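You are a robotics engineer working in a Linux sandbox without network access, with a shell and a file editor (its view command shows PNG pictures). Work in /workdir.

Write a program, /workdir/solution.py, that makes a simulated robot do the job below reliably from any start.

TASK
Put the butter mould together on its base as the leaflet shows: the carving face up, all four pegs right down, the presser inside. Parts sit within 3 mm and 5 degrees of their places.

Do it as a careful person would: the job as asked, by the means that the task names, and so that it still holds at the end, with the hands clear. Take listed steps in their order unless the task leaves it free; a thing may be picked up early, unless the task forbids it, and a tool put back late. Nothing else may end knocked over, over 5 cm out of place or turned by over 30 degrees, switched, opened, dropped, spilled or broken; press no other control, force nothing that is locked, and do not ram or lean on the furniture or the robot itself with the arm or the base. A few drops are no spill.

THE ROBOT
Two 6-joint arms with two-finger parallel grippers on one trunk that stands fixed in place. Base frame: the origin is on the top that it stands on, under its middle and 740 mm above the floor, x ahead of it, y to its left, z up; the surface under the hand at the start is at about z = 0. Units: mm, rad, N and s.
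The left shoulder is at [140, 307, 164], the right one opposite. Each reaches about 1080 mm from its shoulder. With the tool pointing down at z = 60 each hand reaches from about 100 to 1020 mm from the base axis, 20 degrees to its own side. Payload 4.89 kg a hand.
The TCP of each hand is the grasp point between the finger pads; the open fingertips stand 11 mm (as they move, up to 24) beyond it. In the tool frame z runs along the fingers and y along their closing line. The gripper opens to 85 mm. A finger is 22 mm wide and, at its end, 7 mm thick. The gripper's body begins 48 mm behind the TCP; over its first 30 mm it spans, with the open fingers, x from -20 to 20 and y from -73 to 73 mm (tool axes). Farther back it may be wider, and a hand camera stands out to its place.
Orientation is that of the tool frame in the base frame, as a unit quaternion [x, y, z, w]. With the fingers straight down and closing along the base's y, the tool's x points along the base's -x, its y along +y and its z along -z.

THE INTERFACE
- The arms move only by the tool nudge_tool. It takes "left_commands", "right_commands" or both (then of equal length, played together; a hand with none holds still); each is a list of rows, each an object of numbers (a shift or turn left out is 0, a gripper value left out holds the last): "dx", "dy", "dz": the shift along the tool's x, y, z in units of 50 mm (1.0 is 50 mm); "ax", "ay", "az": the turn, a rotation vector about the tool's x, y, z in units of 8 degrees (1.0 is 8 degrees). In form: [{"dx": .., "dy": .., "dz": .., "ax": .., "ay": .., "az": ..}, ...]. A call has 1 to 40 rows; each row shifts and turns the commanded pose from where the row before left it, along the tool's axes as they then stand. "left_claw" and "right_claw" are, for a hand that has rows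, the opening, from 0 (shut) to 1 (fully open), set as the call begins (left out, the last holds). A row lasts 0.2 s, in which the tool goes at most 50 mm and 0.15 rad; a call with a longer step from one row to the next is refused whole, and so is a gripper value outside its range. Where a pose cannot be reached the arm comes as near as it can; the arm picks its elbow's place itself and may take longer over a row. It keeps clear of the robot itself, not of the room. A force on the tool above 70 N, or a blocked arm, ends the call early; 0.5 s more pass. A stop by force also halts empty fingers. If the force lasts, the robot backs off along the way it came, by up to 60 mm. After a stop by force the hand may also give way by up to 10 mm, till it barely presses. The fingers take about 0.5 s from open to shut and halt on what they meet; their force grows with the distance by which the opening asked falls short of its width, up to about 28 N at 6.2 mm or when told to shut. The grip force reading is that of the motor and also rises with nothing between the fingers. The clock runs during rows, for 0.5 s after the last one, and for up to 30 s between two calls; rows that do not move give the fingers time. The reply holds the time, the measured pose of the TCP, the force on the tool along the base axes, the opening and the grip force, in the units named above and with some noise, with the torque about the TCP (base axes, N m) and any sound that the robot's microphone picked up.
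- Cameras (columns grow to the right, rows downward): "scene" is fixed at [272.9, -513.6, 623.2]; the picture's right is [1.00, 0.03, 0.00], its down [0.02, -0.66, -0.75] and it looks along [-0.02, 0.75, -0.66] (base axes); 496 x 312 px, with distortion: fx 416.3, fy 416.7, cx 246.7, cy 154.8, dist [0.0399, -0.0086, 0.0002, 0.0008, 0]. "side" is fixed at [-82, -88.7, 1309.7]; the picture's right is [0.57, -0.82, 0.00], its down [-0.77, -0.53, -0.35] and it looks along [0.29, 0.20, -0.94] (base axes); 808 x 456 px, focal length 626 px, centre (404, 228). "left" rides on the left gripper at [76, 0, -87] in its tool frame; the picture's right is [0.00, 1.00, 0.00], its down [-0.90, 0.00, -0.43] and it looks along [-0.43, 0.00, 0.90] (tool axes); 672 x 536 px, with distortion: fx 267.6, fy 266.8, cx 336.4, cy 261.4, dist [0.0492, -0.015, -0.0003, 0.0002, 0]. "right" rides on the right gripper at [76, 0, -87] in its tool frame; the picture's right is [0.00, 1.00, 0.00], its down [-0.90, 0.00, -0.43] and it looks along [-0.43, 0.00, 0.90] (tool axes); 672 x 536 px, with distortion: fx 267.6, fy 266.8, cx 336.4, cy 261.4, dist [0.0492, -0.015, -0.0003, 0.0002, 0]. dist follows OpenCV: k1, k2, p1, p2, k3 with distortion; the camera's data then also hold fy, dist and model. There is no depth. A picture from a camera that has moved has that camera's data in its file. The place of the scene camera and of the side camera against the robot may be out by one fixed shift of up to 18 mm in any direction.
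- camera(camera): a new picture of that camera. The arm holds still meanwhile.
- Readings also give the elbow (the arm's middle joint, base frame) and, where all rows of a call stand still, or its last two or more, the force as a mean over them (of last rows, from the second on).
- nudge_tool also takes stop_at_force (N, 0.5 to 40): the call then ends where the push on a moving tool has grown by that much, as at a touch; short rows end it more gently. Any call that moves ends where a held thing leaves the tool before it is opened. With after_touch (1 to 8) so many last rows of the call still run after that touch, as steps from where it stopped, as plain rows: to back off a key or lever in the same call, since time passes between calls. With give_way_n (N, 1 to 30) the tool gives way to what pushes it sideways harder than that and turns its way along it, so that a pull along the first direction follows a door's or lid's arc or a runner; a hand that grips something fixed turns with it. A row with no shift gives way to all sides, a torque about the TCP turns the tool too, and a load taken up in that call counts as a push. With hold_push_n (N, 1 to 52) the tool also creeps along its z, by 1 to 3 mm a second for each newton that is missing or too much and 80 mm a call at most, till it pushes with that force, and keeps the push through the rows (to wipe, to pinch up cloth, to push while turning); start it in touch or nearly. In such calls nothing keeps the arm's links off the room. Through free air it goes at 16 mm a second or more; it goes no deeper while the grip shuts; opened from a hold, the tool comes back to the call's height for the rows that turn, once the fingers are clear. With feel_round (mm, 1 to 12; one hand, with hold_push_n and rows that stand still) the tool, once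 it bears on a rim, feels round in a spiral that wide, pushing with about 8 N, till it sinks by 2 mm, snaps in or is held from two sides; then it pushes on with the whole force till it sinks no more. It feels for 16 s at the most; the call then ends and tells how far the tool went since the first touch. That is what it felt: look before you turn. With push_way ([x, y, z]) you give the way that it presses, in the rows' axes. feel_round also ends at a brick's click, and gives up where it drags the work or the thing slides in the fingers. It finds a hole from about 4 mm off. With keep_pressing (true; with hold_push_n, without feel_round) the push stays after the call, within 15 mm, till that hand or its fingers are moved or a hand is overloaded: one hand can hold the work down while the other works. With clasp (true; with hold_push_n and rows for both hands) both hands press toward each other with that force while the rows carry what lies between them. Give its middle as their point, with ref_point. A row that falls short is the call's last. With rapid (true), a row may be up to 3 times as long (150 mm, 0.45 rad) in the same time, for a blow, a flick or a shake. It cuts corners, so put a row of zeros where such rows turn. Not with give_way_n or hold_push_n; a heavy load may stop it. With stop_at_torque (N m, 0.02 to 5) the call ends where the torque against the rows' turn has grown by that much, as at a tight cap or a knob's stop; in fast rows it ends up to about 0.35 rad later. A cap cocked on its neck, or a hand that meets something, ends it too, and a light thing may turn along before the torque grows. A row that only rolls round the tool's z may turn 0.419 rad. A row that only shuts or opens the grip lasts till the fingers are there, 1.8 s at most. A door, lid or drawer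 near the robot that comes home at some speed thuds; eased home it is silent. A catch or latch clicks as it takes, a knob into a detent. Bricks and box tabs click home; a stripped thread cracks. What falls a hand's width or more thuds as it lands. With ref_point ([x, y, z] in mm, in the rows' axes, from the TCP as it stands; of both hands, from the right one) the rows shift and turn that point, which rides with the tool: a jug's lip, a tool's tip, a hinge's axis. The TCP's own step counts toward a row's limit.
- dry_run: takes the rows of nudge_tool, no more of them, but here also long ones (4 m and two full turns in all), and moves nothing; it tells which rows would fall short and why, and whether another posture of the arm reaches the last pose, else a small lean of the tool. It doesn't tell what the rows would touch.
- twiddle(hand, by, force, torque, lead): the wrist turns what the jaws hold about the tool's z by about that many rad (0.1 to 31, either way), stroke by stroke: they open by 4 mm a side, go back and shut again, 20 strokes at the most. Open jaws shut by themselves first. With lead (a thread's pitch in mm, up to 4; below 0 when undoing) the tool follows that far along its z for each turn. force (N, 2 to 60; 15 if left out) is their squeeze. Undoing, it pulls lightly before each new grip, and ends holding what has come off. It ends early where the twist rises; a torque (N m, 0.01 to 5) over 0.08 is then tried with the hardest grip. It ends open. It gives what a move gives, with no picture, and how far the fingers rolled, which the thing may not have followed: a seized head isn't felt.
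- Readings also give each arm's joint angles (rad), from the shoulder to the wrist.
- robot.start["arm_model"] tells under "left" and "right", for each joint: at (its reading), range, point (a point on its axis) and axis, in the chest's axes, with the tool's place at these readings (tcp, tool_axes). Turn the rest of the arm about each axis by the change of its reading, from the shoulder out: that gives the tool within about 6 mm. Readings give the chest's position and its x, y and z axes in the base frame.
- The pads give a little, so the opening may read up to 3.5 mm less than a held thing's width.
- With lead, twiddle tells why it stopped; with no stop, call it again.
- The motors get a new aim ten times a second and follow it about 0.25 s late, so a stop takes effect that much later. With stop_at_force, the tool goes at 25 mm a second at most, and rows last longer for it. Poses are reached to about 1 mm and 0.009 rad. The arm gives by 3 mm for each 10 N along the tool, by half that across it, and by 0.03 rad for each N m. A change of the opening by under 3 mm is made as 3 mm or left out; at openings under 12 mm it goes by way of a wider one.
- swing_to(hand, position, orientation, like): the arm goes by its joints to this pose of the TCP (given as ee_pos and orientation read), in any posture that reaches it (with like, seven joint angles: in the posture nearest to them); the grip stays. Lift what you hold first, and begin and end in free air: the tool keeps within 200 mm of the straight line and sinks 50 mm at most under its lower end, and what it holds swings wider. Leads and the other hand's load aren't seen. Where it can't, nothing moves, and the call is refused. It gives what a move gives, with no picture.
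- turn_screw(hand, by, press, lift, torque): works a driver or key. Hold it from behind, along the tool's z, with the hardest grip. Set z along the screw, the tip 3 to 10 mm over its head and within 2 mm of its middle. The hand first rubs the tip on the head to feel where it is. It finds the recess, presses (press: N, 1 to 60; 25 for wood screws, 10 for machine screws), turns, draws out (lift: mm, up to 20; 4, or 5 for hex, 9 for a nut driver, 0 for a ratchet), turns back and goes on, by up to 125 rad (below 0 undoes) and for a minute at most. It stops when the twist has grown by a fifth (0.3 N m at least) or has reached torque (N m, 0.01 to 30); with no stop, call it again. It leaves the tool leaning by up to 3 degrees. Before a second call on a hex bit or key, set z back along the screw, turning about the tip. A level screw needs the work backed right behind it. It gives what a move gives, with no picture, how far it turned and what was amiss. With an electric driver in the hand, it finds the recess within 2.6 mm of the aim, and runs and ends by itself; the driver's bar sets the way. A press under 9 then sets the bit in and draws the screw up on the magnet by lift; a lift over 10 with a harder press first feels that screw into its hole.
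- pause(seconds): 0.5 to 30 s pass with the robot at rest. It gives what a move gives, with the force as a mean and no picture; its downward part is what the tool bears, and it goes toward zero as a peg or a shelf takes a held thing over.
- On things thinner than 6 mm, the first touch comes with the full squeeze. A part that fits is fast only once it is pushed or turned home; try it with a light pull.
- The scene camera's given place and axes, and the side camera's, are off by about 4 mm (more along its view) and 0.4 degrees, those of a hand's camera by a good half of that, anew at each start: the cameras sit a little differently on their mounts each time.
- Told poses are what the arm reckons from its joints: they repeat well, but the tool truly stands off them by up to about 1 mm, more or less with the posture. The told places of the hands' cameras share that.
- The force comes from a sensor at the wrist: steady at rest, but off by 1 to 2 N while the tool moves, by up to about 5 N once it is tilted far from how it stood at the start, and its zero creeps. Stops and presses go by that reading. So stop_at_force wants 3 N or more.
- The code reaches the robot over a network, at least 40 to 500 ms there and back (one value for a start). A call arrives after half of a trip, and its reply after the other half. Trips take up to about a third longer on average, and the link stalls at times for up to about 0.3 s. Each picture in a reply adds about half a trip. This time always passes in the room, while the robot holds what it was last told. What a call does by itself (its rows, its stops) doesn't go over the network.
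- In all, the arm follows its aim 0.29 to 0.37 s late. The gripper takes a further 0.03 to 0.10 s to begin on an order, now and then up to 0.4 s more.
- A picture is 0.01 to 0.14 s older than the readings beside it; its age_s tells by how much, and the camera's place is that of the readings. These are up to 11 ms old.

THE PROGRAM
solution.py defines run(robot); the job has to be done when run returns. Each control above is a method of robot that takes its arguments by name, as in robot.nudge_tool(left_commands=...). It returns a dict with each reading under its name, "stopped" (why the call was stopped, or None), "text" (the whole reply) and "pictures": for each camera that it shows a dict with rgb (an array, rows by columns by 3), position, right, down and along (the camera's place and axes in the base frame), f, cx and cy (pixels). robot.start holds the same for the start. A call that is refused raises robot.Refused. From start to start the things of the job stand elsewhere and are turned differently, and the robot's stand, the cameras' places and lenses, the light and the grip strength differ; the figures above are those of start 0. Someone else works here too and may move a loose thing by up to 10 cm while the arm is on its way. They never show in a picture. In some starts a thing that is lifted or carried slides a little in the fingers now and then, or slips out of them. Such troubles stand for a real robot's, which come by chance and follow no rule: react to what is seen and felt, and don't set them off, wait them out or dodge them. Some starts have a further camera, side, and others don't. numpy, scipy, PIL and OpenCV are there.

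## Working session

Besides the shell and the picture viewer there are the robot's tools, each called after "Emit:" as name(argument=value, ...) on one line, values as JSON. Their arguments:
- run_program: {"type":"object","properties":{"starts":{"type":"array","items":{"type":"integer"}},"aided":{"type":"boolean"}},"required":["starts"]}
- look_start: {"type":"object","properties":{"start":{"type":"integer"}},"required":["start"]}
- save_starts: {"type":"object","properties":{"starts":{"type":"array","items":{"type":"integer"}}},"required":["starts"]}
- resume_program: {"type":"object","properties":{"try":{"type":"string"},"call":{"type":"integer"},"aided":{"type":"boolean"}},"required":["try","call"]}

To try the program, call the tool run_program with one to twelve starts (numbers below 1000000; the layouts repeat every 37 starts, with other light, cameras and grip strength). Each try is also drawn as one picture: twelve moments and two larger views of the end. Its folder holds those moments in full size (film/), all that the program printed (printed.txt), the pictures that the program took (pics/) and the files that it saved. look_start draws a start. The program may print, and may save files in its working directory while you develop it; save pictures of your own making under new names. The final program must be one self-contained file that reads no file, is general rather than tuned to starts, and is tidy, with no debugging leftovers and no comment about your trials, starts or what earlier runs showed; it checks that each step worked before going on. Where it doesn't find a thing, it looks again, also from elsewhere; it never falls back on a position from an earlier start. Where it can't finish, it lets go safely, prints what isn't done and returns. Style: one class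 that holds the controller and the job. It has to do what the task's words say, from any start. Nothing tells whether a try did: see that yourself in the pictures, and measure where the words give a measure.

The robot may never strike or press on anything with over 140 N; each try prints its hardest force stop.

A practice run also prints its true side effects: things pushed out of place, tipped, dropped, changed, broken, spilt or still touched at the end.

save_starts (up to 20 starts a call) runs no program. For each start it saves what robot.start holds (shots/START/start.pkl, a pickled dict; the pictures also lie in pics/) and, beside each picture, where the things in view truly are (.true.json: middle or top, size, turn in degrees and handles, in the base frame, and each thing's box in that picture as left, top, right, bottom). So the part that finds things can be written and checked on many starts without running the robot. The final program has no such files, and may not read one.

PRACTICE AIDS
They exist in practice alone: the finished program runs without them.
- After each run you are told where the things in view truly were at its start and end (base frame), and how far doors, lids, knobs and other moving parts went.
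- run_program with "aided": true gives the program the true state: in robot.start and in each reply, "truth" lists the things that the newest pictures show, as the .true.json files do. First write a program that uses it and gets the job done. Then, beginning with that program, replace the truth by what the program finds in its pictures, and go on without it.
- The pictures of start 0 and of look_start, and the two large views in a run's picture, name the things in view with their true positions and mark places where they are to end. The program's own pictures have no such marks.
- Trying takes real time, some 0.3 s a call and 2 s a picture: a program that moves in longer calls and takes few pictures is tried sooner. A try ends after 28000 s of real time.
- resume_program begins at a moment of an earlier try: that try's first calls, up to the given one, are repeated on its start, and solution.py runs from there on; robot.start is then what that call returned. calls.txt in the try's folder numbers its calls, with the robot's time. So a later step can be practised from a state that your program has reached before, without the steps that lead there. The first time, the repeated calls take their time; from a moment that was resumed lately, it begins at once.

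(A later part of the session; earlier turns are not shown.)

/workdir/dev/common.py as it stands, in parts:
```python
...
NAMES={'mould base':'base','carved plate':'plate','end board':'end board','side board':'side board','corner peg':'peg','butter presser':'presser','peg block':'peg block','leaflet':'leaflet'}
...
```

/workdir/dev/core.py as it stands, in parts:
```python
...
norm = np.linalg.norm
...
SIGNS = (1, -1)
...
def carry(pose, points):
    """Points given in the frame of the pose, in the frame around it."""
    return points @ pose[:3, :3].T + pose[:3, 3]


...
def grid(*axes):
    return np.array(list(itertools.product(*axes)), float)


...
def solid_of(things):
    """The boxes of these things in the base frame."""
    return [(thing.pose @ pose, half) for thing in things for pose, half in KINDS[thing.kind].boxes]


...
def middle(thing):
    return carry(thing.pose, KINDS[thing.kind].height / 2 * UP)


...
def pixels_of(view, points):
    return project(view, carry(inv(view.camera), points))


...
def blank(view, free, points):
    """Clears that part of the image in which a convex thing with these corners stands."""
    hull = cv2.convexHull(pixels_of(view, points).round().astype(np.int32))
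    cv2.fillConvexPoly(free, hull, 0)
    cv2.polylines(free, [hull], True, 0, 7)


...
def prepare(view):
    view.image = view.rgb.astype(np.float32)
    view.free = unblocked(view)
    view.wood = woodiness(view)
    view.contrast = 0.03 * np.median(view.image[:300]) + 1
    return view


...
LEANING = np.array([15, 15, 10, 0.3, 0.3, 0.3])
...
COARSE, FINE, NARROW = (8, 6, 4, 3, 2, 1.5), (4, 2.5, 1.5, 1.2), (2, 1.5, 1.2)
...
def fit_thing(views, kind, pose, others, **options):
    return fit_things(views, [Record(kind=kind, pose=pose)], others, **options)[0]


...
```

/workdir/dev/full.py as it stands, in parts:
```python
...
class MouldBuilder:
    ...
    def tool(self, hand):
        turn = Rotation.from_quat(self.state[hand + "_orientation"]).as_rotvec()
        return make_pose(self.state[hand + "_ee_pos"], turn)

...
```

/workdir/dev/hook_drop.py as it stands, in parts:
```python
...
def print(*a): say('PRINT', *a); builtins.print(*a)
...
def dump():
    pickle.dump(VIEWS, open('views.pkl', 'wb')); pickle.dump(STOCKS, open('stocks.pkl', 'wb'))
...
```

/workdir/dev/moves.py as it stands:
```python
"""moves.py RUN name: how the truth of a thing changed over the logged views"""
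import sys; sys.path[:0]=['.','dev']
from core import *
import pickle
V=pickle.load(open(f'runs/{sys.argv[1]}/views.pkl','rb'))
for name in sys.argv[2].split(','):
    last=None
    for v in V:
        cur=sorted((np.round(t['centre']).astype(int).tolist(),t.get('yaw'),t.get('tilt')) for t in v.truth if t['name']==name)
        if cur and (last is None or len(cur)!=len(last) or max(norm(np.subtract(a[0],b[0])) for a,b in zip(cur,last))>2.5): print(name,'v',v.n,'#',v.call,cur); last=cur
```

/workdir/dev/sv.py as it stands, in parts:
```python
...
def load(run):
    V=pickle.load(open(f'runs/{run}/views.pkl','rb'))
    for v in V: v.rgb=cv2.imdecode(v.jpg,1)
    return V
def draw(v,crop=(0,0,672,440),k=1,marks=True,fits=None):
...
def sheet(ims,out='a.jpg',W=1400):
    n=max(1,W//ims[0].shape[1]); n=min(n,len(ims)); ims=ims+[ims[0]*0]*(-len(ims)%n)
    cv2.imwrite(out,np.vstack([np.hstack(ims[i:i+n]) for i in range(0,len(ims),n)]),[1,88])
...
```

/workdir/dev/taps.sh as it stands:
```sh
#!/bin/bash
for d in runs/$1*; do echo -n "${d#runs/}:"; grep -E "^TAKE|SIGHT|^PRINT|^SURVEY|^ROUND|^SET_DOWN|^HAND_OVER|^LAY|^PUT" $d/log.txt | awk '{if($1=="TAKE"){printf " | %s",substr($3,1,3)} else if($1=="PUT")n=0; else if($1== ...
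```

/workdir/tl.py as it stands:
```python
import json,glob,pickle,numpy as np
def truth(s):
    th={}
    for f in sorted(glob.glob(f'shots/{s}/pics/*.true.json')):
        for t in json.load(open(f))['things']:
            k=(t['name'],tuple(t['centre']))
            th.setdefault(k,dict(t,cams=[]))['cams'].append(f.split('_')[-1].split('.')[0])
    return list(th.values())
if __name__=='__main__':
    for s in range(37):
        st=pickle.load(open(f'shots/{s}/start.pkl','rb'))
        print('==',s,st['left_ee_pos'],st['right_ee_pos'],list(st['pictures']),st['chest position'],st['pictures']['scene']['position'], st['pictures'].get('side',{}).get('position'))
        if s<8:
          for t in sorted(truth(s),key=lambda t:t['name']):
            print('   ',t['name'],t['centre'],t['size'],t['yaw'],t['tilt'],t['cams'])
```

Emit:
run_program(starts=[1,3,4,5,6,8,9,10], aided=true)

```text
start 1: the program ran to its end; ended at 499 s after 213 calls; force stops 0; side effects: none; picture: runs/025_start1/film.png
truly, at the start (base frame, mm): mould base middle [348.0, 104.0, 13.0], turned 87.0 degrees; carved plate middle [115.0, 219.0, 7.0], turned -165.0 degrees; end board middle [120.0, 28.0, 28.0], turned 129.0 degrees; side board middle [251.0, 386.0, 28.0], turned -149.0 degrees; end board middle [13.0, -127.0, 28.0], turned 176.0 degrees; side board middle [409.0, 311.0, 28.0], turned 6.0 degrees; corner peg middle [344.0, -76.0, 49.0], turned -77.0 degrees; corner peg middle [355.0, -125.0, 49.0], turned -77.0 degrees; corner peg middle [367.0, -173.0, 49.0], turned -77.0 degrees; corner peg middle [378.0, -222.0, 49.0], turned -77.0 degrees; butter presser middle [324.0, -356.0, 42.0], turned 79.0 degrees; leaflet middle [611.0, 50.0, 133.0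], turned -90.0 degrees; buttermilk basin middle [600.0, -410.0, 43.0], turned -90.0 degrees; peg block middle [361.0, -149.0, 18.0], turned -77.0 degrees
truly, at the end (base frame, mm): mould base middle [349.0, 103.0, 13.0], turned 88.0 degrees; carved plate middle [349.0, 104.0, 25.0], turned 88.0 degrees; end board middle [351.0, 166.0, 50.0], turned 178.0 degrees; side board middle [251.0, 386.0, 28.0], turned -149.0 degrees; end board middle [346.0, 40.0, 50.0], turned 178.0 degrees; side board middle [409.0, 311.0, 28.0], turned 6.0 degrees; corner peg middle [344.0, -76.0, 49.0], turned -77.0 degrees; corner peg middle [355.0, -125.0, 49.0], turned -77.0 degrees; corner peg middle [367.0, -173.0, 49.0], turned -77.0 degrees; corner peg middle [378.0, -222.0, 49.0], turned -77.0 degrees; butter presser middle [324.0, -356.0, 42.0], turned 79.0 degrees
the end board doesn't go into its place
dropped end board
The mould is put together.

start 3: the program ran to its end; ended at 764 s after 282 calls; force stops 0; side effects: none; picture: runs/025_start3/film.png
truly, at the start (base frame, mm): mould base middle [378.0, 166.0, 13.0], turned 168.0 degrees; carved plate middle [285.0, 429.0, 7.0], turned -131.0 degrees; end board middle [307.0, 4.0, 28.0], turned 122.0 degrees; side board middle [170.0, 241.0, 28.0], turned 151.0 degrees; end board middle [356.0, -105.0, 28.0], turned -79.0 degrees; side board middle [454.0, 345.0, 28.0], turned -36.0 degrees; corner peg middle [457.0, 27.0, 49.0], turned -78.0 degrees; corner peg middle [467.0, -22.0, 49.0], turned -78.0 degrees; corner peg middle [478.0, -70.0, 49.0], turned -78.0 degrees; corner peg middle [489.0, -119.0, 49.0], turned -78.0 degrees; butter presser middle [210.0, -165.0, 42.0],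 turned -38.0 degrees; leaflet middle [644.0, 251.0, 133.0], turned -90.0 degrees; buttermilk basin middle [650.0, -310.0, 43.0], turned -90.0 degrees; peg block middle [473.0, -46.0, 18.0], turned -78.0 degrees
truly, at the end (base frame, mm): mould base middle [378.0, 168.0, 13.0], turned 168.0 degrees; carved plate middle [378.0, 168.0, 25.0], turned 168.0 degrees; end board middle [502.0, 176.0, 22.0], turned 78.0 degrees; side board middle [170.0, 241.0, 28.0], turned 151.0 degrees; end board middle [316.0, 181.0, 50.0], turned -102.0 degrees; side board middle [454.0, 345.0, 28.0], turned -36.0 degrees; corner peg middle [457.0, 27.0, 49.0], turned -78.0 degrees; corner peg middle [467.0, -22.0, 49.0], turned -78.0 degrees; corner peg middle [478.0, -70.0, 49.0], turned -78.0 degrees; corner peg middle [489.0, -119.0, 49.0], turned -78.0 degrees; butter presser middle [210.0, -165.0, 42.0], turned -38.0 degrees
the right arm was stopped on its way
dropped end board
the side board isn't where it was
the end board slipped out of the left hand
the end board can't be reached
the end board can't be reached
the end board can't be reached
Not in place: end board, side board, peg, presser

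start 4: the program ran to its end; ended at 1017 s after 356 calls; force stops 0; side effects: none; picture: runs/025_start4/film.png
truly, at the start (base frame, mm): mould base middle [316.0, 160.0, 13.0], turned -168.0 degrees; carved plate middle [43.0, 245.0, 7.0], turned 63.0 degrees; end board middle [115.0, 101.0, 28.0], turned 35.0 degrees; side board middle [298.0, 333.0, 28.0], turned 118.0 degrees; end board middle [268.0, -26.0, 28.0], turned 73.0 degrees; side board middle [322.0, 465.0, 28.0], turned 176.0 degrees; corner peg middle [408.0, 10.0, 49.0], turned -97.0 degrees; corner peg middle [402.0, -40.0, 49.0], turned -97.0 degrees; corner peg middle [396.0, -90.0, 49.0], turned -97.0 degrees; corner peg middle [391.0, -139.0, 49.0], turned -97.0 degrees; butter presser middle [86.0, -115.0, 42.0], turned 4.0 degrees; buttermilk basin middle [600.0, -310.0, 43.0], turned -90.0 degrees; leaflet middle [581.0, 127.0, 133.0], turned -89.0 degrees; peg block middle [399.0, -65.0, 18.0], turned -97.0 degrees
truly, at the end (base frame, mm): mould base middle [316.0, 161.0, 13.0], turned -169.0 degrees; carved plate middle [316.0, 161.0, 25.0], turned 12.0 degrees; end board middle [255.0, 148.0, 50.0], turned 102.0 degrees; side board middle [298.0, 333.0, 28.0], turned 118.0 degrees; end board middle [378.0, 174.0, 50.0], turned 102.0 degrees; side board middle [322.0, 465.0, 28.0], turned 176.0 degrees; corner peg middle [408.0, 10.0, 49.0], turned -97.0 degrees; corner peg middle [402.0, -40.0, 49.0], turned -97.0 degrees; corner peg middle [396.0, -90.0, 49.0], turned -97.0 degrees; corner peg middle [391.0, -139.0, 49.0], turned -97.0 degrees; butter presser middle [86.0, -115.0, 42.0], turned 4.0 degrees
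the side board isn't where it was
dropped end board
no end board is in sight
no end board is in sight
the end board isn't where it was
The mould is put together.

start 5: the program ran to its end; ended at 528 s after 221 calls; force stops 0; side effects: none; picture: runs/025_start5/film.png
truly, at the start (base frame, mm): mould base middle [413.0, 155.0, 13.0], turned -1.0 degrees; carved plate middle [217.0, 333.0, 7.0], turned 2.0 degrees; end board middle [257.0, 84.0, 28.0], turned 118.0 degrees; side board middle [264.0, 437.0, 28.0], turned 143.0 degrees; end board middle [229.0, 233.0, 28.0], turned -141.0 degrees; side board middle [516.0, 433.0, 28.0], turned 99.0 degrees; corner peg middle [446.0, 28.0, 49.0], turned -86.0 degrees; corner peg middle [449.0, -22.0, 49.0], turned -86.0 degrees; corner peg middle [453.0, -72.0, 49.0], turned -86.0 degrees; corner peg middle [456.0, -121.0, 49.0], turned -86.0 degrees; butter presser middle [304.0, -101.0, 42.0], turned 55.0 degrees; leaflet middle [660.0, 150.0, 133.0], turned -92.0 degrees; peg block middle [451.0, -47.0, 18.0], turned -86.0 degrees; buttermilk basin middle [650.0, -310.0, 43.0], turned -90.0 degrees; butter paddle middle [530.0, 624.0, 7.0], turned 93.0 degrees
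truly, at the end (base frame, mm): mould base middle [415.0, 156.0, 13.0], turned -1.0 degrees; carved plate middle [414.0, 156.0, 25.0], turned -1.0 degrees; end board middle [351.0, 158.0, 50.0], turned 89.0 degrees; side board middle [264.0, 437.0, 28.0], turned 143.0 degrees; end board middle [478.0, 154.0, 50.0], turned -91.0 degrees; side board middle [417.0, 194.0, 50.0], turned -1.0 degrees; corner peg middle [446.0, 28.0, 49.0], turned -86.0 degrees; corner peg middle [449.0, -22.0, 49.0], turned -86.0 degrees; corner peg middle [453.0, -72.0, 49.0], turned -86.0 degrees; corner peg middle [456.0, -121.0, 49.0], turned -86.0 degrees; butter presser middle [304.0, -101.0, 42.0], turned 55.0 degrees
dropped side board
The mould is put together.

start 6: the program ran to its end; ended at 596 s after 242 calls; force stops 0; side effects: none; picture: runs/025_start6/film.png
truly, at the start (base frame, mm): mould base middle [203.0, 138.0, 13.0], turned -171.0 degrees; carved plate middle [221.0, 344.0, 7.0], turned 116.0 degrees; end board middle [387.0, 157.0, 28.0], turned 29.0 degrees; side board middle [486.0, 225.0, 28.0], turned 95.0 degrees; end board middle [497.0, -111.0, 28.0], turned 66.0 degrees; side board middle [412.0, 474.0, 28.0], turned 3.0 degrees; corner peg middle [410.0, 25.0, 49.0], turned -90.0 degrees; corner peg middle [410.0, -25.0, 49.0], turned -90.0 degrees; corner peg middle [410.0, -75.0, 49.0], turned -90.0 degrees; corner peg middle [410.0, -125.0, 49.0], turned -90.0 degrees; butter presser middle [252.0, -50.0, 42.0], turned 150.0 degrees; leaflet middle [656.0, 100.0, 133.0], turned -92.0 degrees; buttermilk basin middle [650.0, -310.0, 43.0], turned -90.0 degrees; peg block middle [410.0, -50.0, 18.0], turned -90.0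 degrees
truly, at the end (base frame, mm): mould base middle [202.0, 138.0, 13.0], turned -171.0 degrees; carved plate middle [203.0, 139.0, 25.0], turned -171.0 degrees; end board middle [265.0, 149.0, 50.0], turned 99.0 degrees; side board middle [208.0, 101.0, 50.0], turned 9.0 degrees; end board middle [140.0, 128.0, 50.0], turned 99.0 degrees; side board middle [196.0, 176.0, 50.0], turned 9.0 degrees; corner peg middle [410.0, 25.0, 49.0], turned -90.0 degrees; corner peg middle [410.0, -25.0, 49.0], turned -90.0 degrees; corner peg middle [410.0, -75.0, 49.0], turned -90.0 degrees; corner peg middle [410.0, -125.0, 49.0], turned -90.0 degrees; butter presser middle [252.0, -50.0, 42.0], turned 150.0 degrees
dropped side board
the right arm was stopped on its way
The mould is put together.

start 8: the program ran to its end; ended at 633 s after 213 calls; force stops 0; side effects: none; picture: runs/025_start8/film.png
truly, at the start (base frame, mm): mould base middle [203.0, 134.0, 13.0], turned -17.0 degrees; carved plate middle [455.0, 164.0, 7.0], turned 93.0 degrees; end board middle [550.0, -205.0, 28.0], turned 21.0 degrees; side board middle [210.0, 332.0, 28.0], turned 69.0 degrees; end board middle [285.0, -32.0, 28.0], turned -107.0 degrees; side board middle [406.0, 435.0, 28.0], turned -134.0 degrees; corner peg middle [400.0, -8.0, 49.0], turned -92.0 degrees; corner peg middle [398.0, -58.0, 49.0], turned -92.0 degrees; corner peg middle [397.0, -108.0, 49.0], turned -92.0 degrees; corner peg middle [396.0, -158.0, 49.0], turned -92.0 degrees; butter presser middle [320.0, -251.0, 42.0], turned 174.0 degrees; leaflet middle [624.0, 85.0, 133.0], turned -88.0 degrees; buttermilk basin middle [650.0, -360.0, 43.0], turned -90.0 degrees;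 chicory canister middle [690.0, -680.0, 67.0], turned -82.0 degrees; peg block middle [398.0, -83.0, 18.0], turned -92.0 degrees; cocoa canister middle [690.0, -805.0, 57.0], turned -96.0 degrees
truly, at the end (base frame, mm): mould base middle [204.0, 137.0, 13.0], turned -18.0 degrees; carved plate middle [204.0, 137.0, 25.0], turned 162.0 degrees; end board middle [143.0, 156.0, 50.0], turned 73.0 degrees; side board middle [212.0, 337.0, 28.0], turned 70.0 degrees; end board middle [263.0, 117.0, 50.0], turned -108.0 degrees; side board middle [406.0, 435.0, 28.0], turned -134.0 degrees; corner peg middle [400.0, -8.0, 49.0], turned -92.0 degrees; corner peg middle [398.0, -58.0, 49.0], turned -92.0 degrees; corner peg middle [397.0, -108.0, 49.0], turned -92.0 degrees; corner peg middle [396.0, -158.0, 49.0], turned -92.0 degrees; butter presser middle [320.0, -251.0, 42.0], turned 174.0 degrees
dropped end board
The mould is put together.

start 9: the program ran to its end; ended at 380 s after 155 calls; force stops 0; side effects: none; picture: runs/025_start9/film.png
truly, at the start (base frame, mm): mould base middle [393.0, 211.0, 13.0], turned -170.0 degrees; carved plate middle [446.0, 382.0, 7.0], turned 0.0 degrees; end board middle [480.0, -124.0, 28.0], turned 91.0 degrees; side board middle [67.0, 201.0, 28.0], turned 105.0 degrees; end board middle [253.0, -60.0, 28.0], turned -123.0 degrees; side board middle [187.0, 216.0, 28.0], turned 69.0 degrees; corner peg middle [424.0, -5.0, 49.0], turned -91.0 degrees; corner peg middle [423.0, -55.0, 49.0], turned -91.0 degrees; corner peg middle [421.0, -105.0, 49.0], turned -91.0 degrees; corner peg middle [420.0, -155.0, 49.0], turned -91.0 degrees; butter presser middle [209.0, -204.0, 42.0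], turned 64.0 degrees; leaflet middle [638.0, 162.0, 133.0], turned -93.0 degrees; buttermilk basin middle [650.0, -310.0, 43.0], turned -90.0 degrees; peg block middle [422.0, -80.0, 18.0], turned -91.0 degrees; chicory canister middle [690.0, -630.0, 67.0], turned -82.0 degrees
truly, at the end (base frame, mm): mould base middle [393.0, 212.0, 13.0], turned -170.0 degrees; carved plate middle [394.0, 211.0, 25.0], turned 10.0 degrees; end board middle [332.0, 201.0, 50.0], turned 101.0 degrees; side board middle [67.0, 201.0, 28.0], turned 105.0 degrees; end board middle [456.0, 222.0, 50.0], turned -80.0 degrees; side board middle [187.0, 216.0, 28.0], turned 69.0 degrees; corner peg middle [424.0, -5.0, 49.0], turned -91.0 degrees; corner peg middle [423.0, -55.0, 49.0], turned -91.0 degrees; corner peg middle [421.0, -105.0, 49.0], turned -91.0 degrees; corner peg middle [420.0, -155.0, 49.0], turned -91.0 degrees; butter presser middle [209.0, -204.0, 42.0], turned 64.0 degrees
dropped end board
The mould is put together.

start 10: the program ran to its end; ended at 689 s after 212 calls; force stops 0; side effects: none; picture: runs/025_start10/film.png
truly, at the start (base frame, mm): mould base middle [273.0, 165.0, 13.0], turned 13.0 degrees; carved plate middle [348.0, 398.0, 7.0], turned -64.0 degrees; end board middle [170.0, -109.0, 28.0], turned -142.0 degrees; side board middle [399.0, 295.0, 28.0], turned -174.0 degrees; end board middle [459.0, 111.0, 28.0], turned -41.0 degrees; side board middle [478.0, 480.0, 28.0], turned 123.0 degrees; corner peg middle [421.0, -3.0, 49.0], turned -85.0 degrees; corner peg middle [425.0, -52.0, 49.0], turned -85.0 degrees; corner peg middle [429.0, -102.0, 49.0], turned -85.0 degrees; corner peg middle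 [433.0, -152.0, 49.0], turned -85.0 degrees; butter presser middle [299.0, -194.0, 42.0], turned -6.0 degrees; leaflet middle [654.0, 177.0, 133.0], turned -89.0 degrees; buttermilk basin middle [650.0, -310.0, 43.0], turned -90.0 degrees; peg block middle [427.0, -77.0, 18.0], turned -85.0 degrees
truly, at the end (base frame, mm): mould base middle [275.0, 167.0, 13.0], turned 13.0 degrees; carved plate middle [275.0, 166.0, 25.0], turned -167.0 degrees; end board middle [214.0, 153.0, 50.0], turned -76.0 degrees; side board middle [399.0, 295.0, 28.0], turned -174.0 degrees; end board middle [337.0, 180.0, 50.0], turned -77.0 degrees; side board middle [478.0, 480.0, 28.0], turned 123.0 degrees; corner peg middle [421.0, -3.0, 49.0], turned -85.0 degrees; corner peg middle [425.0, -52.0, 49.0], turned -85.0 degrees; corner peg middle [429.0, -102.0, 49.0], turned -85.0 degrees; corner peg middle [433.0, -152.0, 49.0], turned -85.0 degrees; butter presser middle [299.0, -194.0, 42.0], turned -6.0 degrees
dropped end board
The mould is put together.
```

```bash
cd /workdir; sh dev/taps.sh 025; sh dev/taps.sh 024; for r in 3 6; do grep -B5 -A1 "PRINT.*stopped on" runs/025_start$r/log.txt | cut -c1-210; done; for r in 3 4; do grep -B3 "PRINT the side board isn't where" runs/025_start$r/log.txt | cut -c1-160;  python dev/moves.py 025_start$r "side board" | head -4; done; grep -h TEXT runs/025*/log.txt | cut -c1-150
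```

```text
025_start1: SURVEY | pla 0.3 | end 4.5 5.0 5.0 5.5 5.1 5.5 5.3 4.6 [ the end board doesn't go into its place] ROUND [ dropped end board] ROUND | end 0.0 ROUND [ The mould is put together.]
025_start10: SURVEY | pla 0.2 | end 0.2 | end [ dropped end board] ROUND SURVEY ROUND ROUND | end 0.3 ROUND [ The mould is put together.]
025_start3: SURVEY | pla 8.7 0.7 | end [ the right arm was stopped on its way] ROUND | end [ dropped end board] ROUND SURVEY ROUND ROUND | end [ the side board isn't where it was] ROUND SURVEY [ the end board slipped out of the left hand] ROUND | end HAND_OVER 0.6 [ the end board can't be reached] ROUND [ the end board can't be reached] ROUND [ the end board can't be reached] [ Not in place: end board, side board, peg, presser]
025_start4: SURVEY | pla 0.5 | end [ the side board isn't where it was] ROUND [ dropped end board] ROUND SURVEY ROUND ROUND | end 0.5 [ no end board is in sight] SURVEY ROUND ROUND [ no end board is in sight] SURVEY ROUND ROUND | end [ the end board isn't where it was] ROUND | end -1.7 ROUND [ The mould is put together.]
025_start5: SURVEY | pla 0.1 | end 0.1 | end 0.4 | sid [ dropped side board] ROUND SURVEY ROUND | sid 0.4 ROUND [ The mould is put together.]
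025_start6: SURVEY | pla 0.1 | end -0.1 | end 0.4 | sid 0.1 | sid [ dropped side board] ROUND [ the right arm was stopped on its way] SURVEY ROUND | sid 0.1 ROUND [ The mould is put together.]
025_start8: SURVEY | pla 3.7 1.5 | end -0.1 | end [ dropped end board] ROUND SURVEY ROUND ROUND | end 4.5 1.1 ROUND [ The mould is put together.]
025_start9: SURVEY | pla 0.5 | end -0.1 | end [ dropped end board] ROUND | end 0.3 ROUND [ The mould is put together.]
024_start2: SURVEY | pla 0.7 | end -0.1 | end 8.2 4.1 4.3 5.5 4.9 1.3 | sid -0.0 | sid [ dropped side board] ROUND | sid -0.0 ROUND [ The mould is put together.]
  #60 t153.2 r rows6  pos [376.1 165.7 137.6] F [-0.1  0.6  0.5] w 65.6 g 0 
FETCH end board
TAKE left end board w16 c0.0 tilt0
TRAVEL left
  #61 t162.2 r rows40  pos [ 226.8 -409.   691.4] F [0.  0.3 0.9] w 65.6 g 0 
PRINT the right arm was stopped on its way
REVIEW
TRAVEL right
TRAVEL left
TRAVEL right
  #153 t334.5 l rows22  pos [-75.7 317.  695.8] F [ 0.9 -1.   0.5] w 22.0 g 0 
  #154 t342.2 r rows35  pos [ 69.1 382.8 330. ] F [0.1 0.  0.4] w 66.1 g 0 
PRINT the right arm was stopped on its way
REVIEW
    fit v64 peg block a0.76 n61 at [472.58 -46.15   0.31] step [ 0.69  0.26  0.05 -0.01 -0.03 -0.22]
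    fit v64 plate a0.86 n133 at [377.3  168.42  18.46] step [ 0.23  0.23  0.24  0.01  0.01 -0.02]
    fit v64 side board a0.23 n70 at [458.88 346.04   0.12] step [-1.73 -3.12 -0.04  0.01  0.05 -3.86]
PRINT the side board isn't where it was
side board v 0 # 6 [([170, 241, 28], 151.0, 0), ([454, 345, 28], -36.0, 0)]
    fit v24 base a0.84 n299 at [316.52 160.39   0.01] step [-0.   -0.01  0.04 -0.02 -0.05 -0.  ]
    fit v24 plate a0.93 n129 at [316.74 160.59  18.1 ] step [-0.47  0.37 -0.04 -0.02  0.02 -0.04]
    fit v24 side board a0.27 n70 at [301.48 333.54   0.15] step [-1.83 -1.9  -0.01 -0.01  0.03 -3.41]
PRINT the side board isn't where it was
side board v 0 # 6 [([298, 333, 28], 118.0, 0), ([322, 465, 28], 176.0, 0)]
      TEXT heard: thud
      TEXT heard: thud
      TEXT heard: thud
      TEXT heard: thud
      TEXT heard: thud
      TEXT heard: thud
```

```bash
cd /workdir; python dev/sv.py 025_start3 64; cp a.jpg b.jpg; python dev/sv.py 025_start4 24; python -c "
import cv2,numpy as np
cv2.imwrite('a.jpg',np.hstack([cv2.imread('b.jpg'),cv2.imread('a.jpg')]))"
```

```text
(no output)
```

View /workdir/a.jpg

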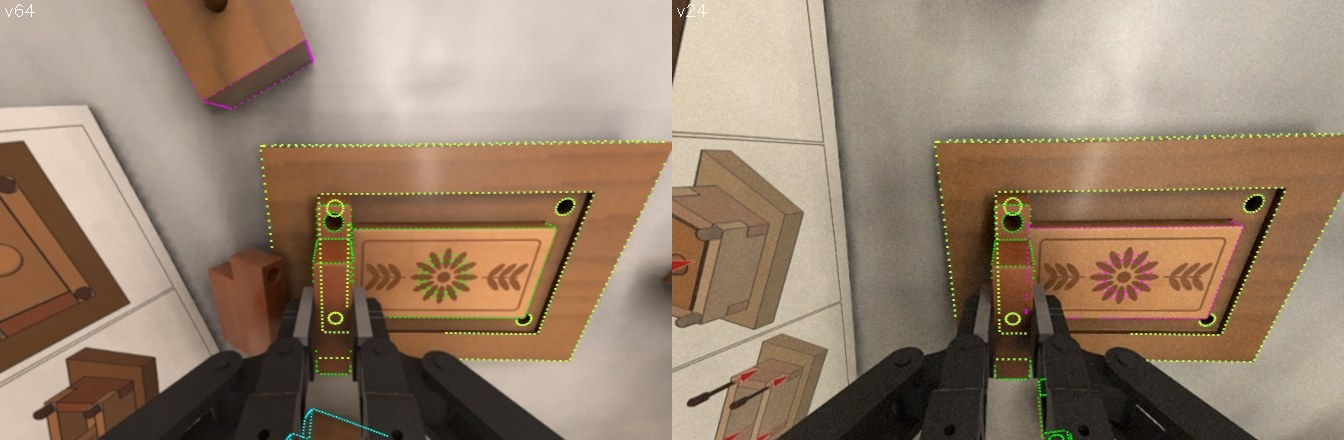

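```bash
cd /workdir; for r in 10 3 4 8 5 6 9 1; do echo "== $r"; awk '/^DROP/{p=1} p&&/^(DROP|STOCK|ROUND|TAKE|PRINT)|SEARCH/{print}' runs/025_start$r/log.txt | cut -c1-105 | head -14;  python dev/moves.py 025_start$r "$(awk '/^DROP/{print $2" "$3}' runs/025_start$r/log.txt)" | grep -E ", [1-9][0-9]+\)" | head -1; done
```

```text
== 10
DROP end board [16.67 -0.91]
PRINT dropped end board
ROUND [196.6 182.7 182.8]
STOCK views [29, 30, 31, 32, 33, 34]
    SEARCH end board a0.60 m0.95 at [230.05 151.57  60.55] up [0.   0.01 1.  ]
STOCK views [35, 36, 37, 38, 39, 40, 41, 42, 43, 44, 45, 46]
    SEARCH end board a0.33 m0.73 at [213.62 149.95  44.26] up [-0.02 -0.02  1.  ]
ROUND [213.62 149.95  44.26]
STOCK views [47, 48, 49, 50, 51, 52]
    SEARCH end board a0.37 m0.72 at [233.58 151.9   59.78] up [-0.13 -0.02  0.99]
ROUND [274.83 165.83  12.48]
STOCK views [53, 54, 55, 56, 57, 58]
    SEARCH presser a0.60 m1.01 at [ 299.13 -194.17   42.49] up [-0.  0.  1.]
    SEARCH end board a0.63 m0.98 at [229.9  151.43  59.85] up [0.01 0.   1.  ]
== 3
DROP end board [-0.83 27.54]
PRINT dropped end board
ROUND [453.7 176.9 182.6]
STOCK views [29, 30, 31, 32, 33, 34]
    SEARCH end board a0.38 m0.73 at [577.74 106.15  10.21] up [0.99 0.06 0.1 ]
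STOCK views [35, 36, 37, 38, 39, 40, 41, 42, 43, 44, 45, 46]
    SEARCH end board a0.27 m0.67 at [316.3  179.46  46.17] up [ 0.02 -0.02  1.  ]
ROUND [316.3  179.46  46.17]
STOCK views [47, 48, 49, 50, 51, 52]
    SEARCH end board a0.46 m0.81 at [368.07 166.32  41.69] up [0.21 0.98 0.01]
ROUND [378.07 166.82  13.04]
STOCK views [53, 54, 55, 56, 57, 58]
    SEARCH end board a0.82 m1.17 at [501.13 175.17  22.7 ] up [ 0.78 -0.17 -0.6 ]
TAKE left end board w16 c0.0 tilt0
end board v 29 # 90 [([356, -105, 28], -79.0, 0), ([501, 176, 23], 78.0, 126)]
== 4
DROP end board [ 8.55 -8.98]
PRINT dropped end board
ROUND [396.9 180.  183.3]
STOCK views [29, 30, 31, 32, 33, 34]
    SEARCH end board a0.41 m0.76 at [491.47 197.32  44.44] up [ 0.02 -0.05 -1.  ]
    SEARCH peg a0.83 m1.23 at [396.53 -90.05  47.81] up [-0. -0.  1.]
    SEARCH end board a0.41 m0.76 at [491.47 197.32  44.44] up [ 0.02 -0.05 -1.  ]
STOCK views [35, 36, 37, 38, 39, 40, 41, 42, 43, 44, 45, 46]
    SEARCH end board a0.59 m0.80 at [506.03 601.3   27.59] up [ 0. -0. -1.]
ROUND [506.03 601.3   27.59]
STOCK views [47, 48, 49, 50]
    SEARCH end board a0.57 m0.92 at [553.26 634.18  15.07] up [-0.05  0.97 -0.25]
ROUND [316.95 161.61  13.22]
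STOCK views [51, 52, 53, 54, 55, 56]
end board v 29 # 94 [([115, 101, 28], 35.0, 0), ([359, 165, 40], -74.0, 90)]
== 8
DROP end board [27.69 50.3 ]
PRINT dropped end board
ROUND [179.4 194.2 182.7]
STOCK views [30, 31, 32, 33, 34, 35]
    SEARCH end board a0.42 m0.77 at [224.46 128.16  31.24] up [ 0.3   0.92 -0.26]
STOCK views [36, 37, 38, 39, 40, 41, 42, 43, 44, 45, 46, 47]
    SEARCH end board a0.51 m0.76 at [565.28 680.48   8.06] up [0.09 1.   0.  ]
ROUND [565.28 680.48   8.06]
ROUND [202.94 135.98  13.18]
STOCK views [50, 51, 52, 53, 54, 55]
    SEARCH end board a0.75 m1.10 at [178.44 231.04  50.14] up [0.15 0.49 0.86]
TAKE right end board w16 c0.0 tilt30
ROUND [204.01 137.77  12.22]
STOCK views [64, 65, 66, 67, 68, 69]
end board v 30 # 104 [([179, 230, 50], 67.0, 31), ([263, 117, 50], -107.0, 0)]
== 5
DROP side board [ 9.13 25.6 ]
PRINT dropped side board
ROUND [441.1 205.2 182.8]
STOCK views [36, 37, 38, 39, 40, 41]
    SEARCH side board a0.55 m0.90 at [591.89 284.09  17.71] up [-0.76  0.02 -0.65]
STOCK views [42, 43, 44, 45, 46, 47, 48, 49, 50, 51, 52, 53]
    SEARCH side board a0.35 m0.75 at [414.85 192.46  49.07] up [-0.03 -0.03  1.  ]
ROUND [414.85 192.46  49.07]
STOCK views [54, 55, 56, 57, 58, 59]
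    SEARCH side board a0.67 m1.02 at [426.06 218.61  54.34] up [ 0.   -0.01  1.  ]
TAKE right side board w16 c2.0 tilt0
ROUND [415.69 155.82  12.74]
STOCK views [67, 68, 69, 70, 71, 72]
PRINT The mould is put together.
== 6
DROP side board [ 2.09 20.89]
PRINT dropped side board
ROUND [213.  206.1 181.7]
PRINT the right arm was stopped on its way
STOCK views [43, 44, 45, 46, 47, 48, 49, 50, 51, 52, 53, 54]
    SEARCH side board a0.27 m0.67 at [198.64 175.72  48.28] up [0.04 0.   1.  ]
ROUND [198.64 175.72  48.28]
STOCK views [55, 56, 57, 58, 59, 60]
    SEARCH side board a0.92 m1.27 at [198.43 197.2   53.5 ] up [-0. -0.  1.]
TAKE left side board w16 c2.0 tilt0
ROUND [202.93 138.34  12.87]
STOCK views [68, 69, 70, 71, 72, 73]
PRINT The mould is put together.
== 9
DROP end board [16.28 43.73]
PRINT dropped end board
ROUND [344.7 236.9 182.1]
STOCK views [29, 30, 31, 32, 33, 34]
    SEARCH end board a0.81 m1.22 at [397.19 447.47   7.13] up [-0.01 -1.    0.  ]
TAKE right end board w59 c34.5 tilt45
ROUND [393.66 211.69  12.96]
STOCK views [42, 43, 44, 45, 46, 47]
PRINT The mould is put together.
end board v 29 # 98 [([397, 448, 8], -1.0, 90), ([456, 222, 50], -80.0, 0)]
== 1
DROP end board [-0.74  1.2 ]
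PRINT dropped end board
ROUND [370.2 152.8 181.9]
STOCK views [38, 39, 40, 41, 42, 43]
    SEARCH end board a0.81 m1.21 at [350.25 166.93  50.22] up [-0. -0.  1.]
TAKE right end board w16 c0.0 tilt0
ROUND [348.6  103.64  13.57]
STOCK views [51, 52, 53, 54, 55, 56]
PRINT The mould is put together.
end board v 32 # 143 [([13, -127, 28], 176.0, 0), ([265, 228, 178], 46.0, 14)]
```

```bash
cd /workdir; cat > dev/t33.py <<'E'
"""t33.py RUN stock name: crops round the true place of the loose part"""
from common import *
from sv import load, draw, sheet
def crops(run,k,kind,n=3):
    V=load(run); S=pickle.load(open(f'runs/{run}/stocks.pkl','rb'))[k]
    th=[t for t in S.things if t.pose is not None]
    T=[t['centre'] for i in S.views for t in V[i].truth if NAMES.get(t['name'])==kind and all(norm(middle(o)-t['centre'])>8 for o in th if o.kind==kind)][0]
    ims=[]
    for i in S.views[::2][:n]:
        v=V[i]; c=pixels_of(v,np.array(T)).astype(int); x0=int(np.clip(c[0]-115,0,672-230)); y0=int(np.clip(c[1]-75,0,536-150))
        ims.append(draw(v,(x0,y0,x0+230,y0+150),2,False))
    return ims
if __name__=='__main__':
    a=sys.argv[1:]; ims=[]
    for i in range(0,len(a),3): ims+=crops(a[i],int(a[i+1]),a[i+2])
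    sheet(ims)
E
python dev/t33.py 025_start10 1 "end board" 025_start3 2 "end board" 025_start4 2 "end board" 025_start8 1 "end board" 025_start5 1 "side board"
```

```text
(no output)
```

View /workdir/a.jpg

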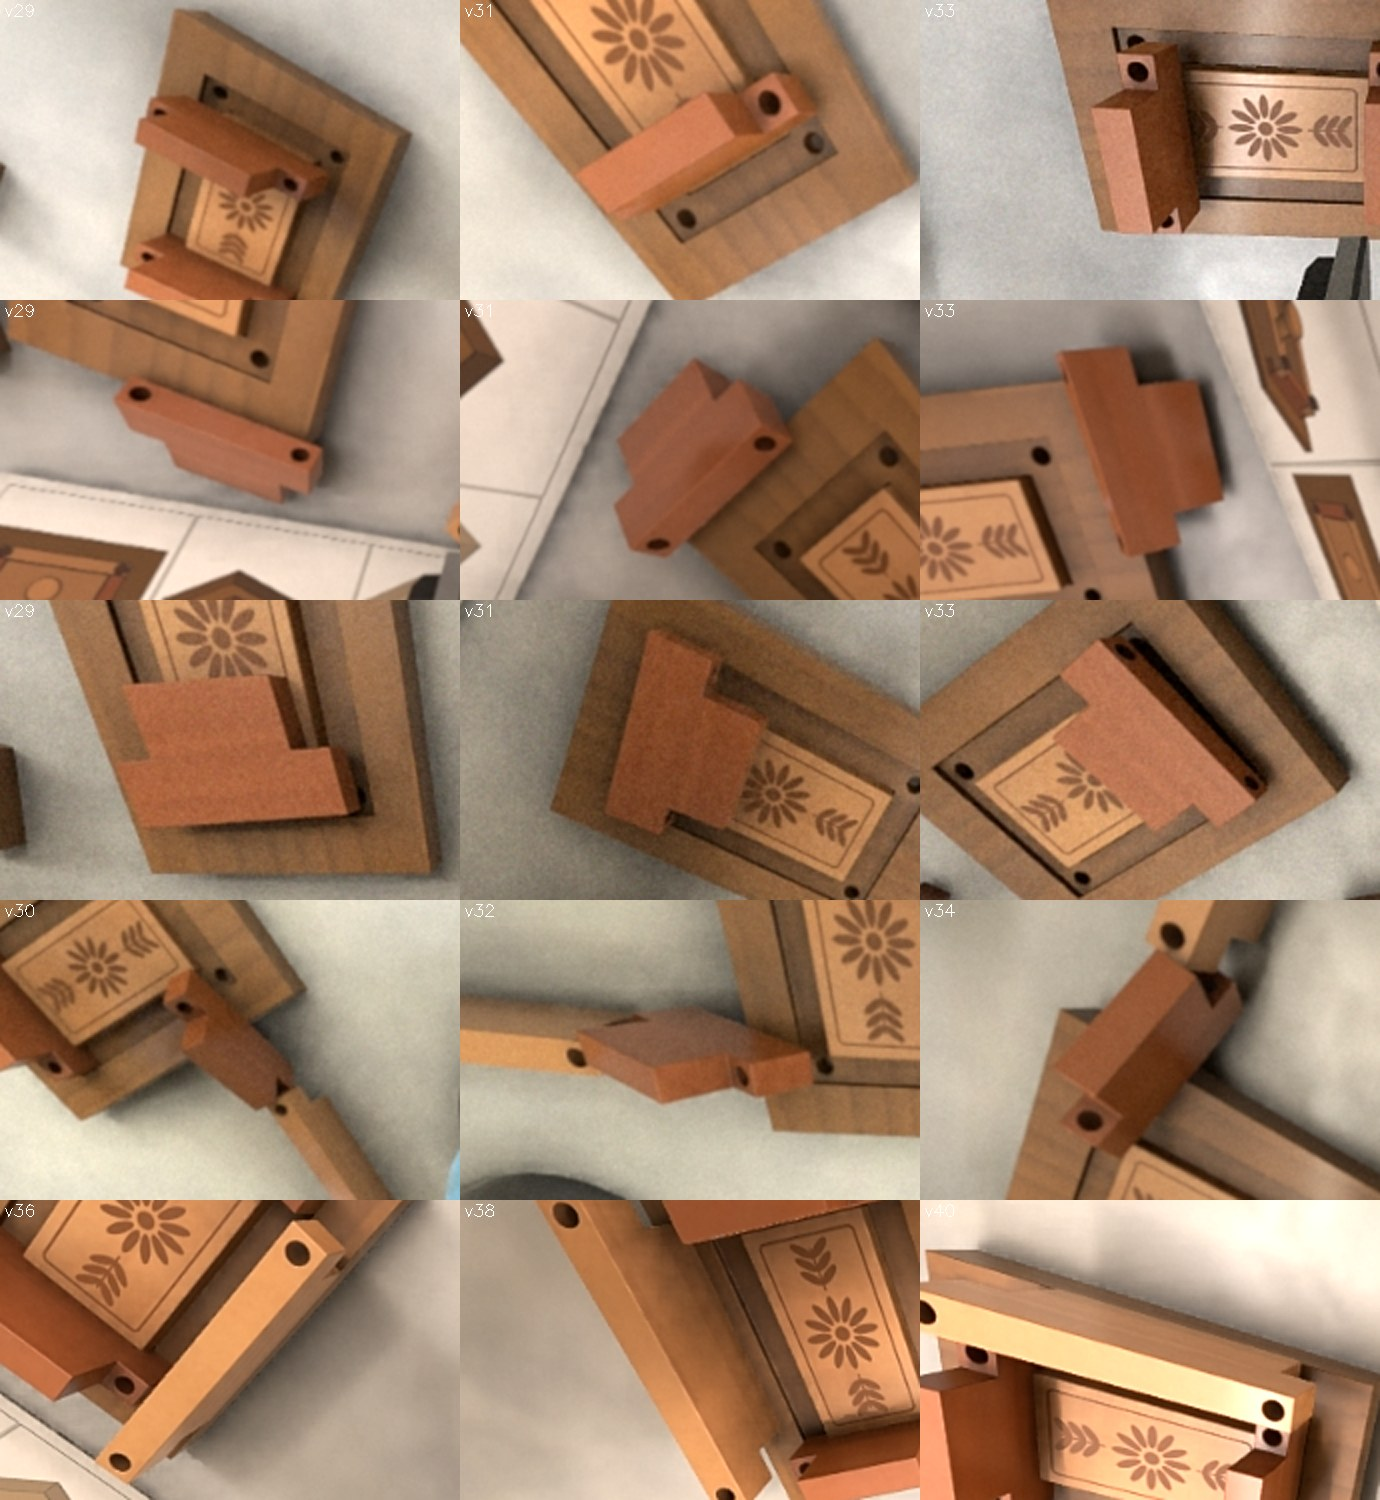

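```bash
cd /workdir; cat > dev/mkcases.py <<'E'
"""mkcases.py PATTERN: stores every look-round in which a part is missing or misplaced"""
from common import *
from sv import load
import os
os.makedirs('cases',exist_ok=True)
for d in sorted(glob.glob(f'runs/{sys.argv[1]}')):
    run=d[5:]; V=load(run); n=0
    for k,S in enumerate(pickle.load(open(f'{d}/stocks.pkl','rb'))):
        if S.focus is None or len(S.views)>6 or len(S.views)<3 or n>=3: continue
        th=[t for i,t in enumerate(S.things) if t.pose is not None and i not in S.held]
        TT={(t['name'],tuple(t['centre'])):t for i in S.views for t in V[i].truth if NAMES.get(t['name']) in ('plate','end board','side board','peg','presser')}.values()
        loose=[t for t in TT if t['centre'][2]<110 and norm(t['centre'][:2]-S.focus[:2])<150 and all(norm(middle(o)-t['centre'])>6 for o in th if o.kind==NAMES[t['name']])]
        allT={(t['name'],tuple(t['centre'])):t for i in S.views for t in V[i].truth}.values()
        known=[o for o in th if o.kind in('base','peg block') or norm(middle(o)[:2]-S.focus[:2])>200 or any(norm(middle(o)-t['centre'])<6 for t in allT)]
        for t in loose[:1]:
            views=[Record(**{a:b for a,b in vars(V[i]).items() if a not in('fits','jpg','truth')}) for i in S.views]
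            pickle.dump(Record(views=views,known=known,kind=NAMES[t['name']],truth=t,focus=S.focus,leaflet=S.leaflet),open(f'cases/{run}_{k}.pkl','wb')); n+=1
            print(run,k,t['name'],t['centre'],t['tilt'])
E
python dev/mkcases.py '02[345]_*'
cat > dev/t34.py <<'E'
from common import *
import core, multiprocessing as mp
if len(sys.argv)>1 and sys.argv[1].endswith('.py'): exec(open(sys.argv.pop(1)).read(),vars(core))
def get(f):
    c=pickle.load(open(f,'rb'))
    for v in c.views:
        prepare(v)
        if v.load:
            for pose,half in solid_of([Record(kind=v.load.kind,pose=v.tool@v.load.grip)]): blank(v,v.free,carry(pose,half*grid(SIGNS,SIGNS,SIGNS)))
    return c
def one(f):
    cv2.setNumThreads(1); c=get(f); t0=time.time()
    P=core.tumbled_poses(c.views,c.kind,c.focus,c.known,c.leaflet); t1=time.time()-t0
    fits=[fit_thing(c.views,c.kind,p,c.known,spreads=LEANING,reaches=COARSE) for p in P]
    good=[norm(middle(x)-c.truth['centre'])<2.5 and abs(np.degrees(np.arccos(x.pose[2,2]))-c.truth['tilt'])<3 for x in fits]
    g=[x.agreement for x,o in zip(fits,good) if o]; b=[x.agreement for x,o in zip(fits,good) if not o]
    return f"{f[9:-4].replace('start','')} {c.kind[:4]} r{good.index(True) if g else '-'} x{len(g)} {max(g,default=0):.2f}/{max(b,default=0):.2f}",t1
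if __name__=='__main__':
    with mp.Pool(2) as p: R=p.map(one,sorted(f for a in (sys.argv[1:] or ['']) for f in glob.glob(f'cases/*{a}*.pkl')))
    print(' | '.join(r for r,_ in R)); print('missed',sum('r-' in r for r,_ in R),'of',len(R),'time %.1f'%np.mean([t for _,t in R]))
E
cat > /tmp/v1.py <<'E'
_old=tumbled_poses
def tumbled_poses(views,kind,place,known,leaflet): return _old(views,kind,place,known)
E
OMP_NUM_THREADS=1 python dev/t34.py /tmp/v1.py
```

```text
023_start15 1 carved plate [220.0, 296.0, 7.0] 0
023_start2 1 butter presser [128.0, -256.0, 42.0] 0
023_start23 1 end board [385.0, 86.0, 40.0] 90
023_start23 2 end board [385.0, 87.0, 40.0] 90
023_start23 3 end board [385.0, 87.0, 40.0] 90
023_start7 1 carved plate [298.0, 5.0, 27.0] 2
024_start2 1 side board [101.0, 8.0, 54.0] 0
025_start1 2 end board [351.0, 167.0, 50.0] 0
025_start10 1 end board [230.0, 151.0, 60.0] 0
025_start10 3 end board [230.0, 151.0, 60.0] 0
025_start10 4 end board [230.0, 151.0, 60.0] 0
025_start3 2 end board [501.0, 176.0, 23.0] 126
025_start3 5 end board [501.0, 176.0, 23.0] 126
025_start4 2 end board [359.0, 165.0, 40.0] 90
025_start4 5 end board [359.0, 165.0, 40.0] 90
025_start4 8 end board [360.0, 165.0, 40.0] 90
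025_start5 1 side board [426.0, 219.0, 54.0] 0
025_start5 3 side board [426.0, 219.0, 54.0] 0
025_start6 2 side board [198.0, 197.0, 54.0] 0
025_start8 1 end board [179.0, 230.0, 50.0] 31
025_start8 3 end board [179.0, 230.0, 50.0] 31
_15_1 plat r1 x3 0.92/0.91 | _23_1 end  r0 x6 0.73/0.42 | _23_2 end  r0 x3 0.71/0.35 | _23_3 end  r0 x1 0.72/0.37 | _2_1 pres r20 x1 0.84/0.76 | _7_1 plat r1 x3 0.90/0.95 | _2_1 side r- x0 0.00/0.61 | _10_1 end  r1 x2 0.60/0.38 | _10_3 end  r20 x1 0.60/0.38 | _10_4 end  r14 x3 0.63/0.40 | _1_2 end  r- x0 0.00/0.43 | _3_2 end  r- x0 0.00/0.40 | _3_5 end  r- x0 0.00/0.53 | _4_2 end  r- x0 0.00/0.43 | _4_5 end  r- x0 0.00/0.48 | _4_8 end  r- x0 0.00/0.49 | _5_1 side r- x0 0.00/0.57 | _5_3 side r1 x1 0.67/0.58 | _6_2 side r5 x3 0.92/0.52 | _8_1 end  r- x0 0.00/0.44 | _8_3 end  r15 x1 0.75/0.58
missed 9 of 21 time 5.4
```

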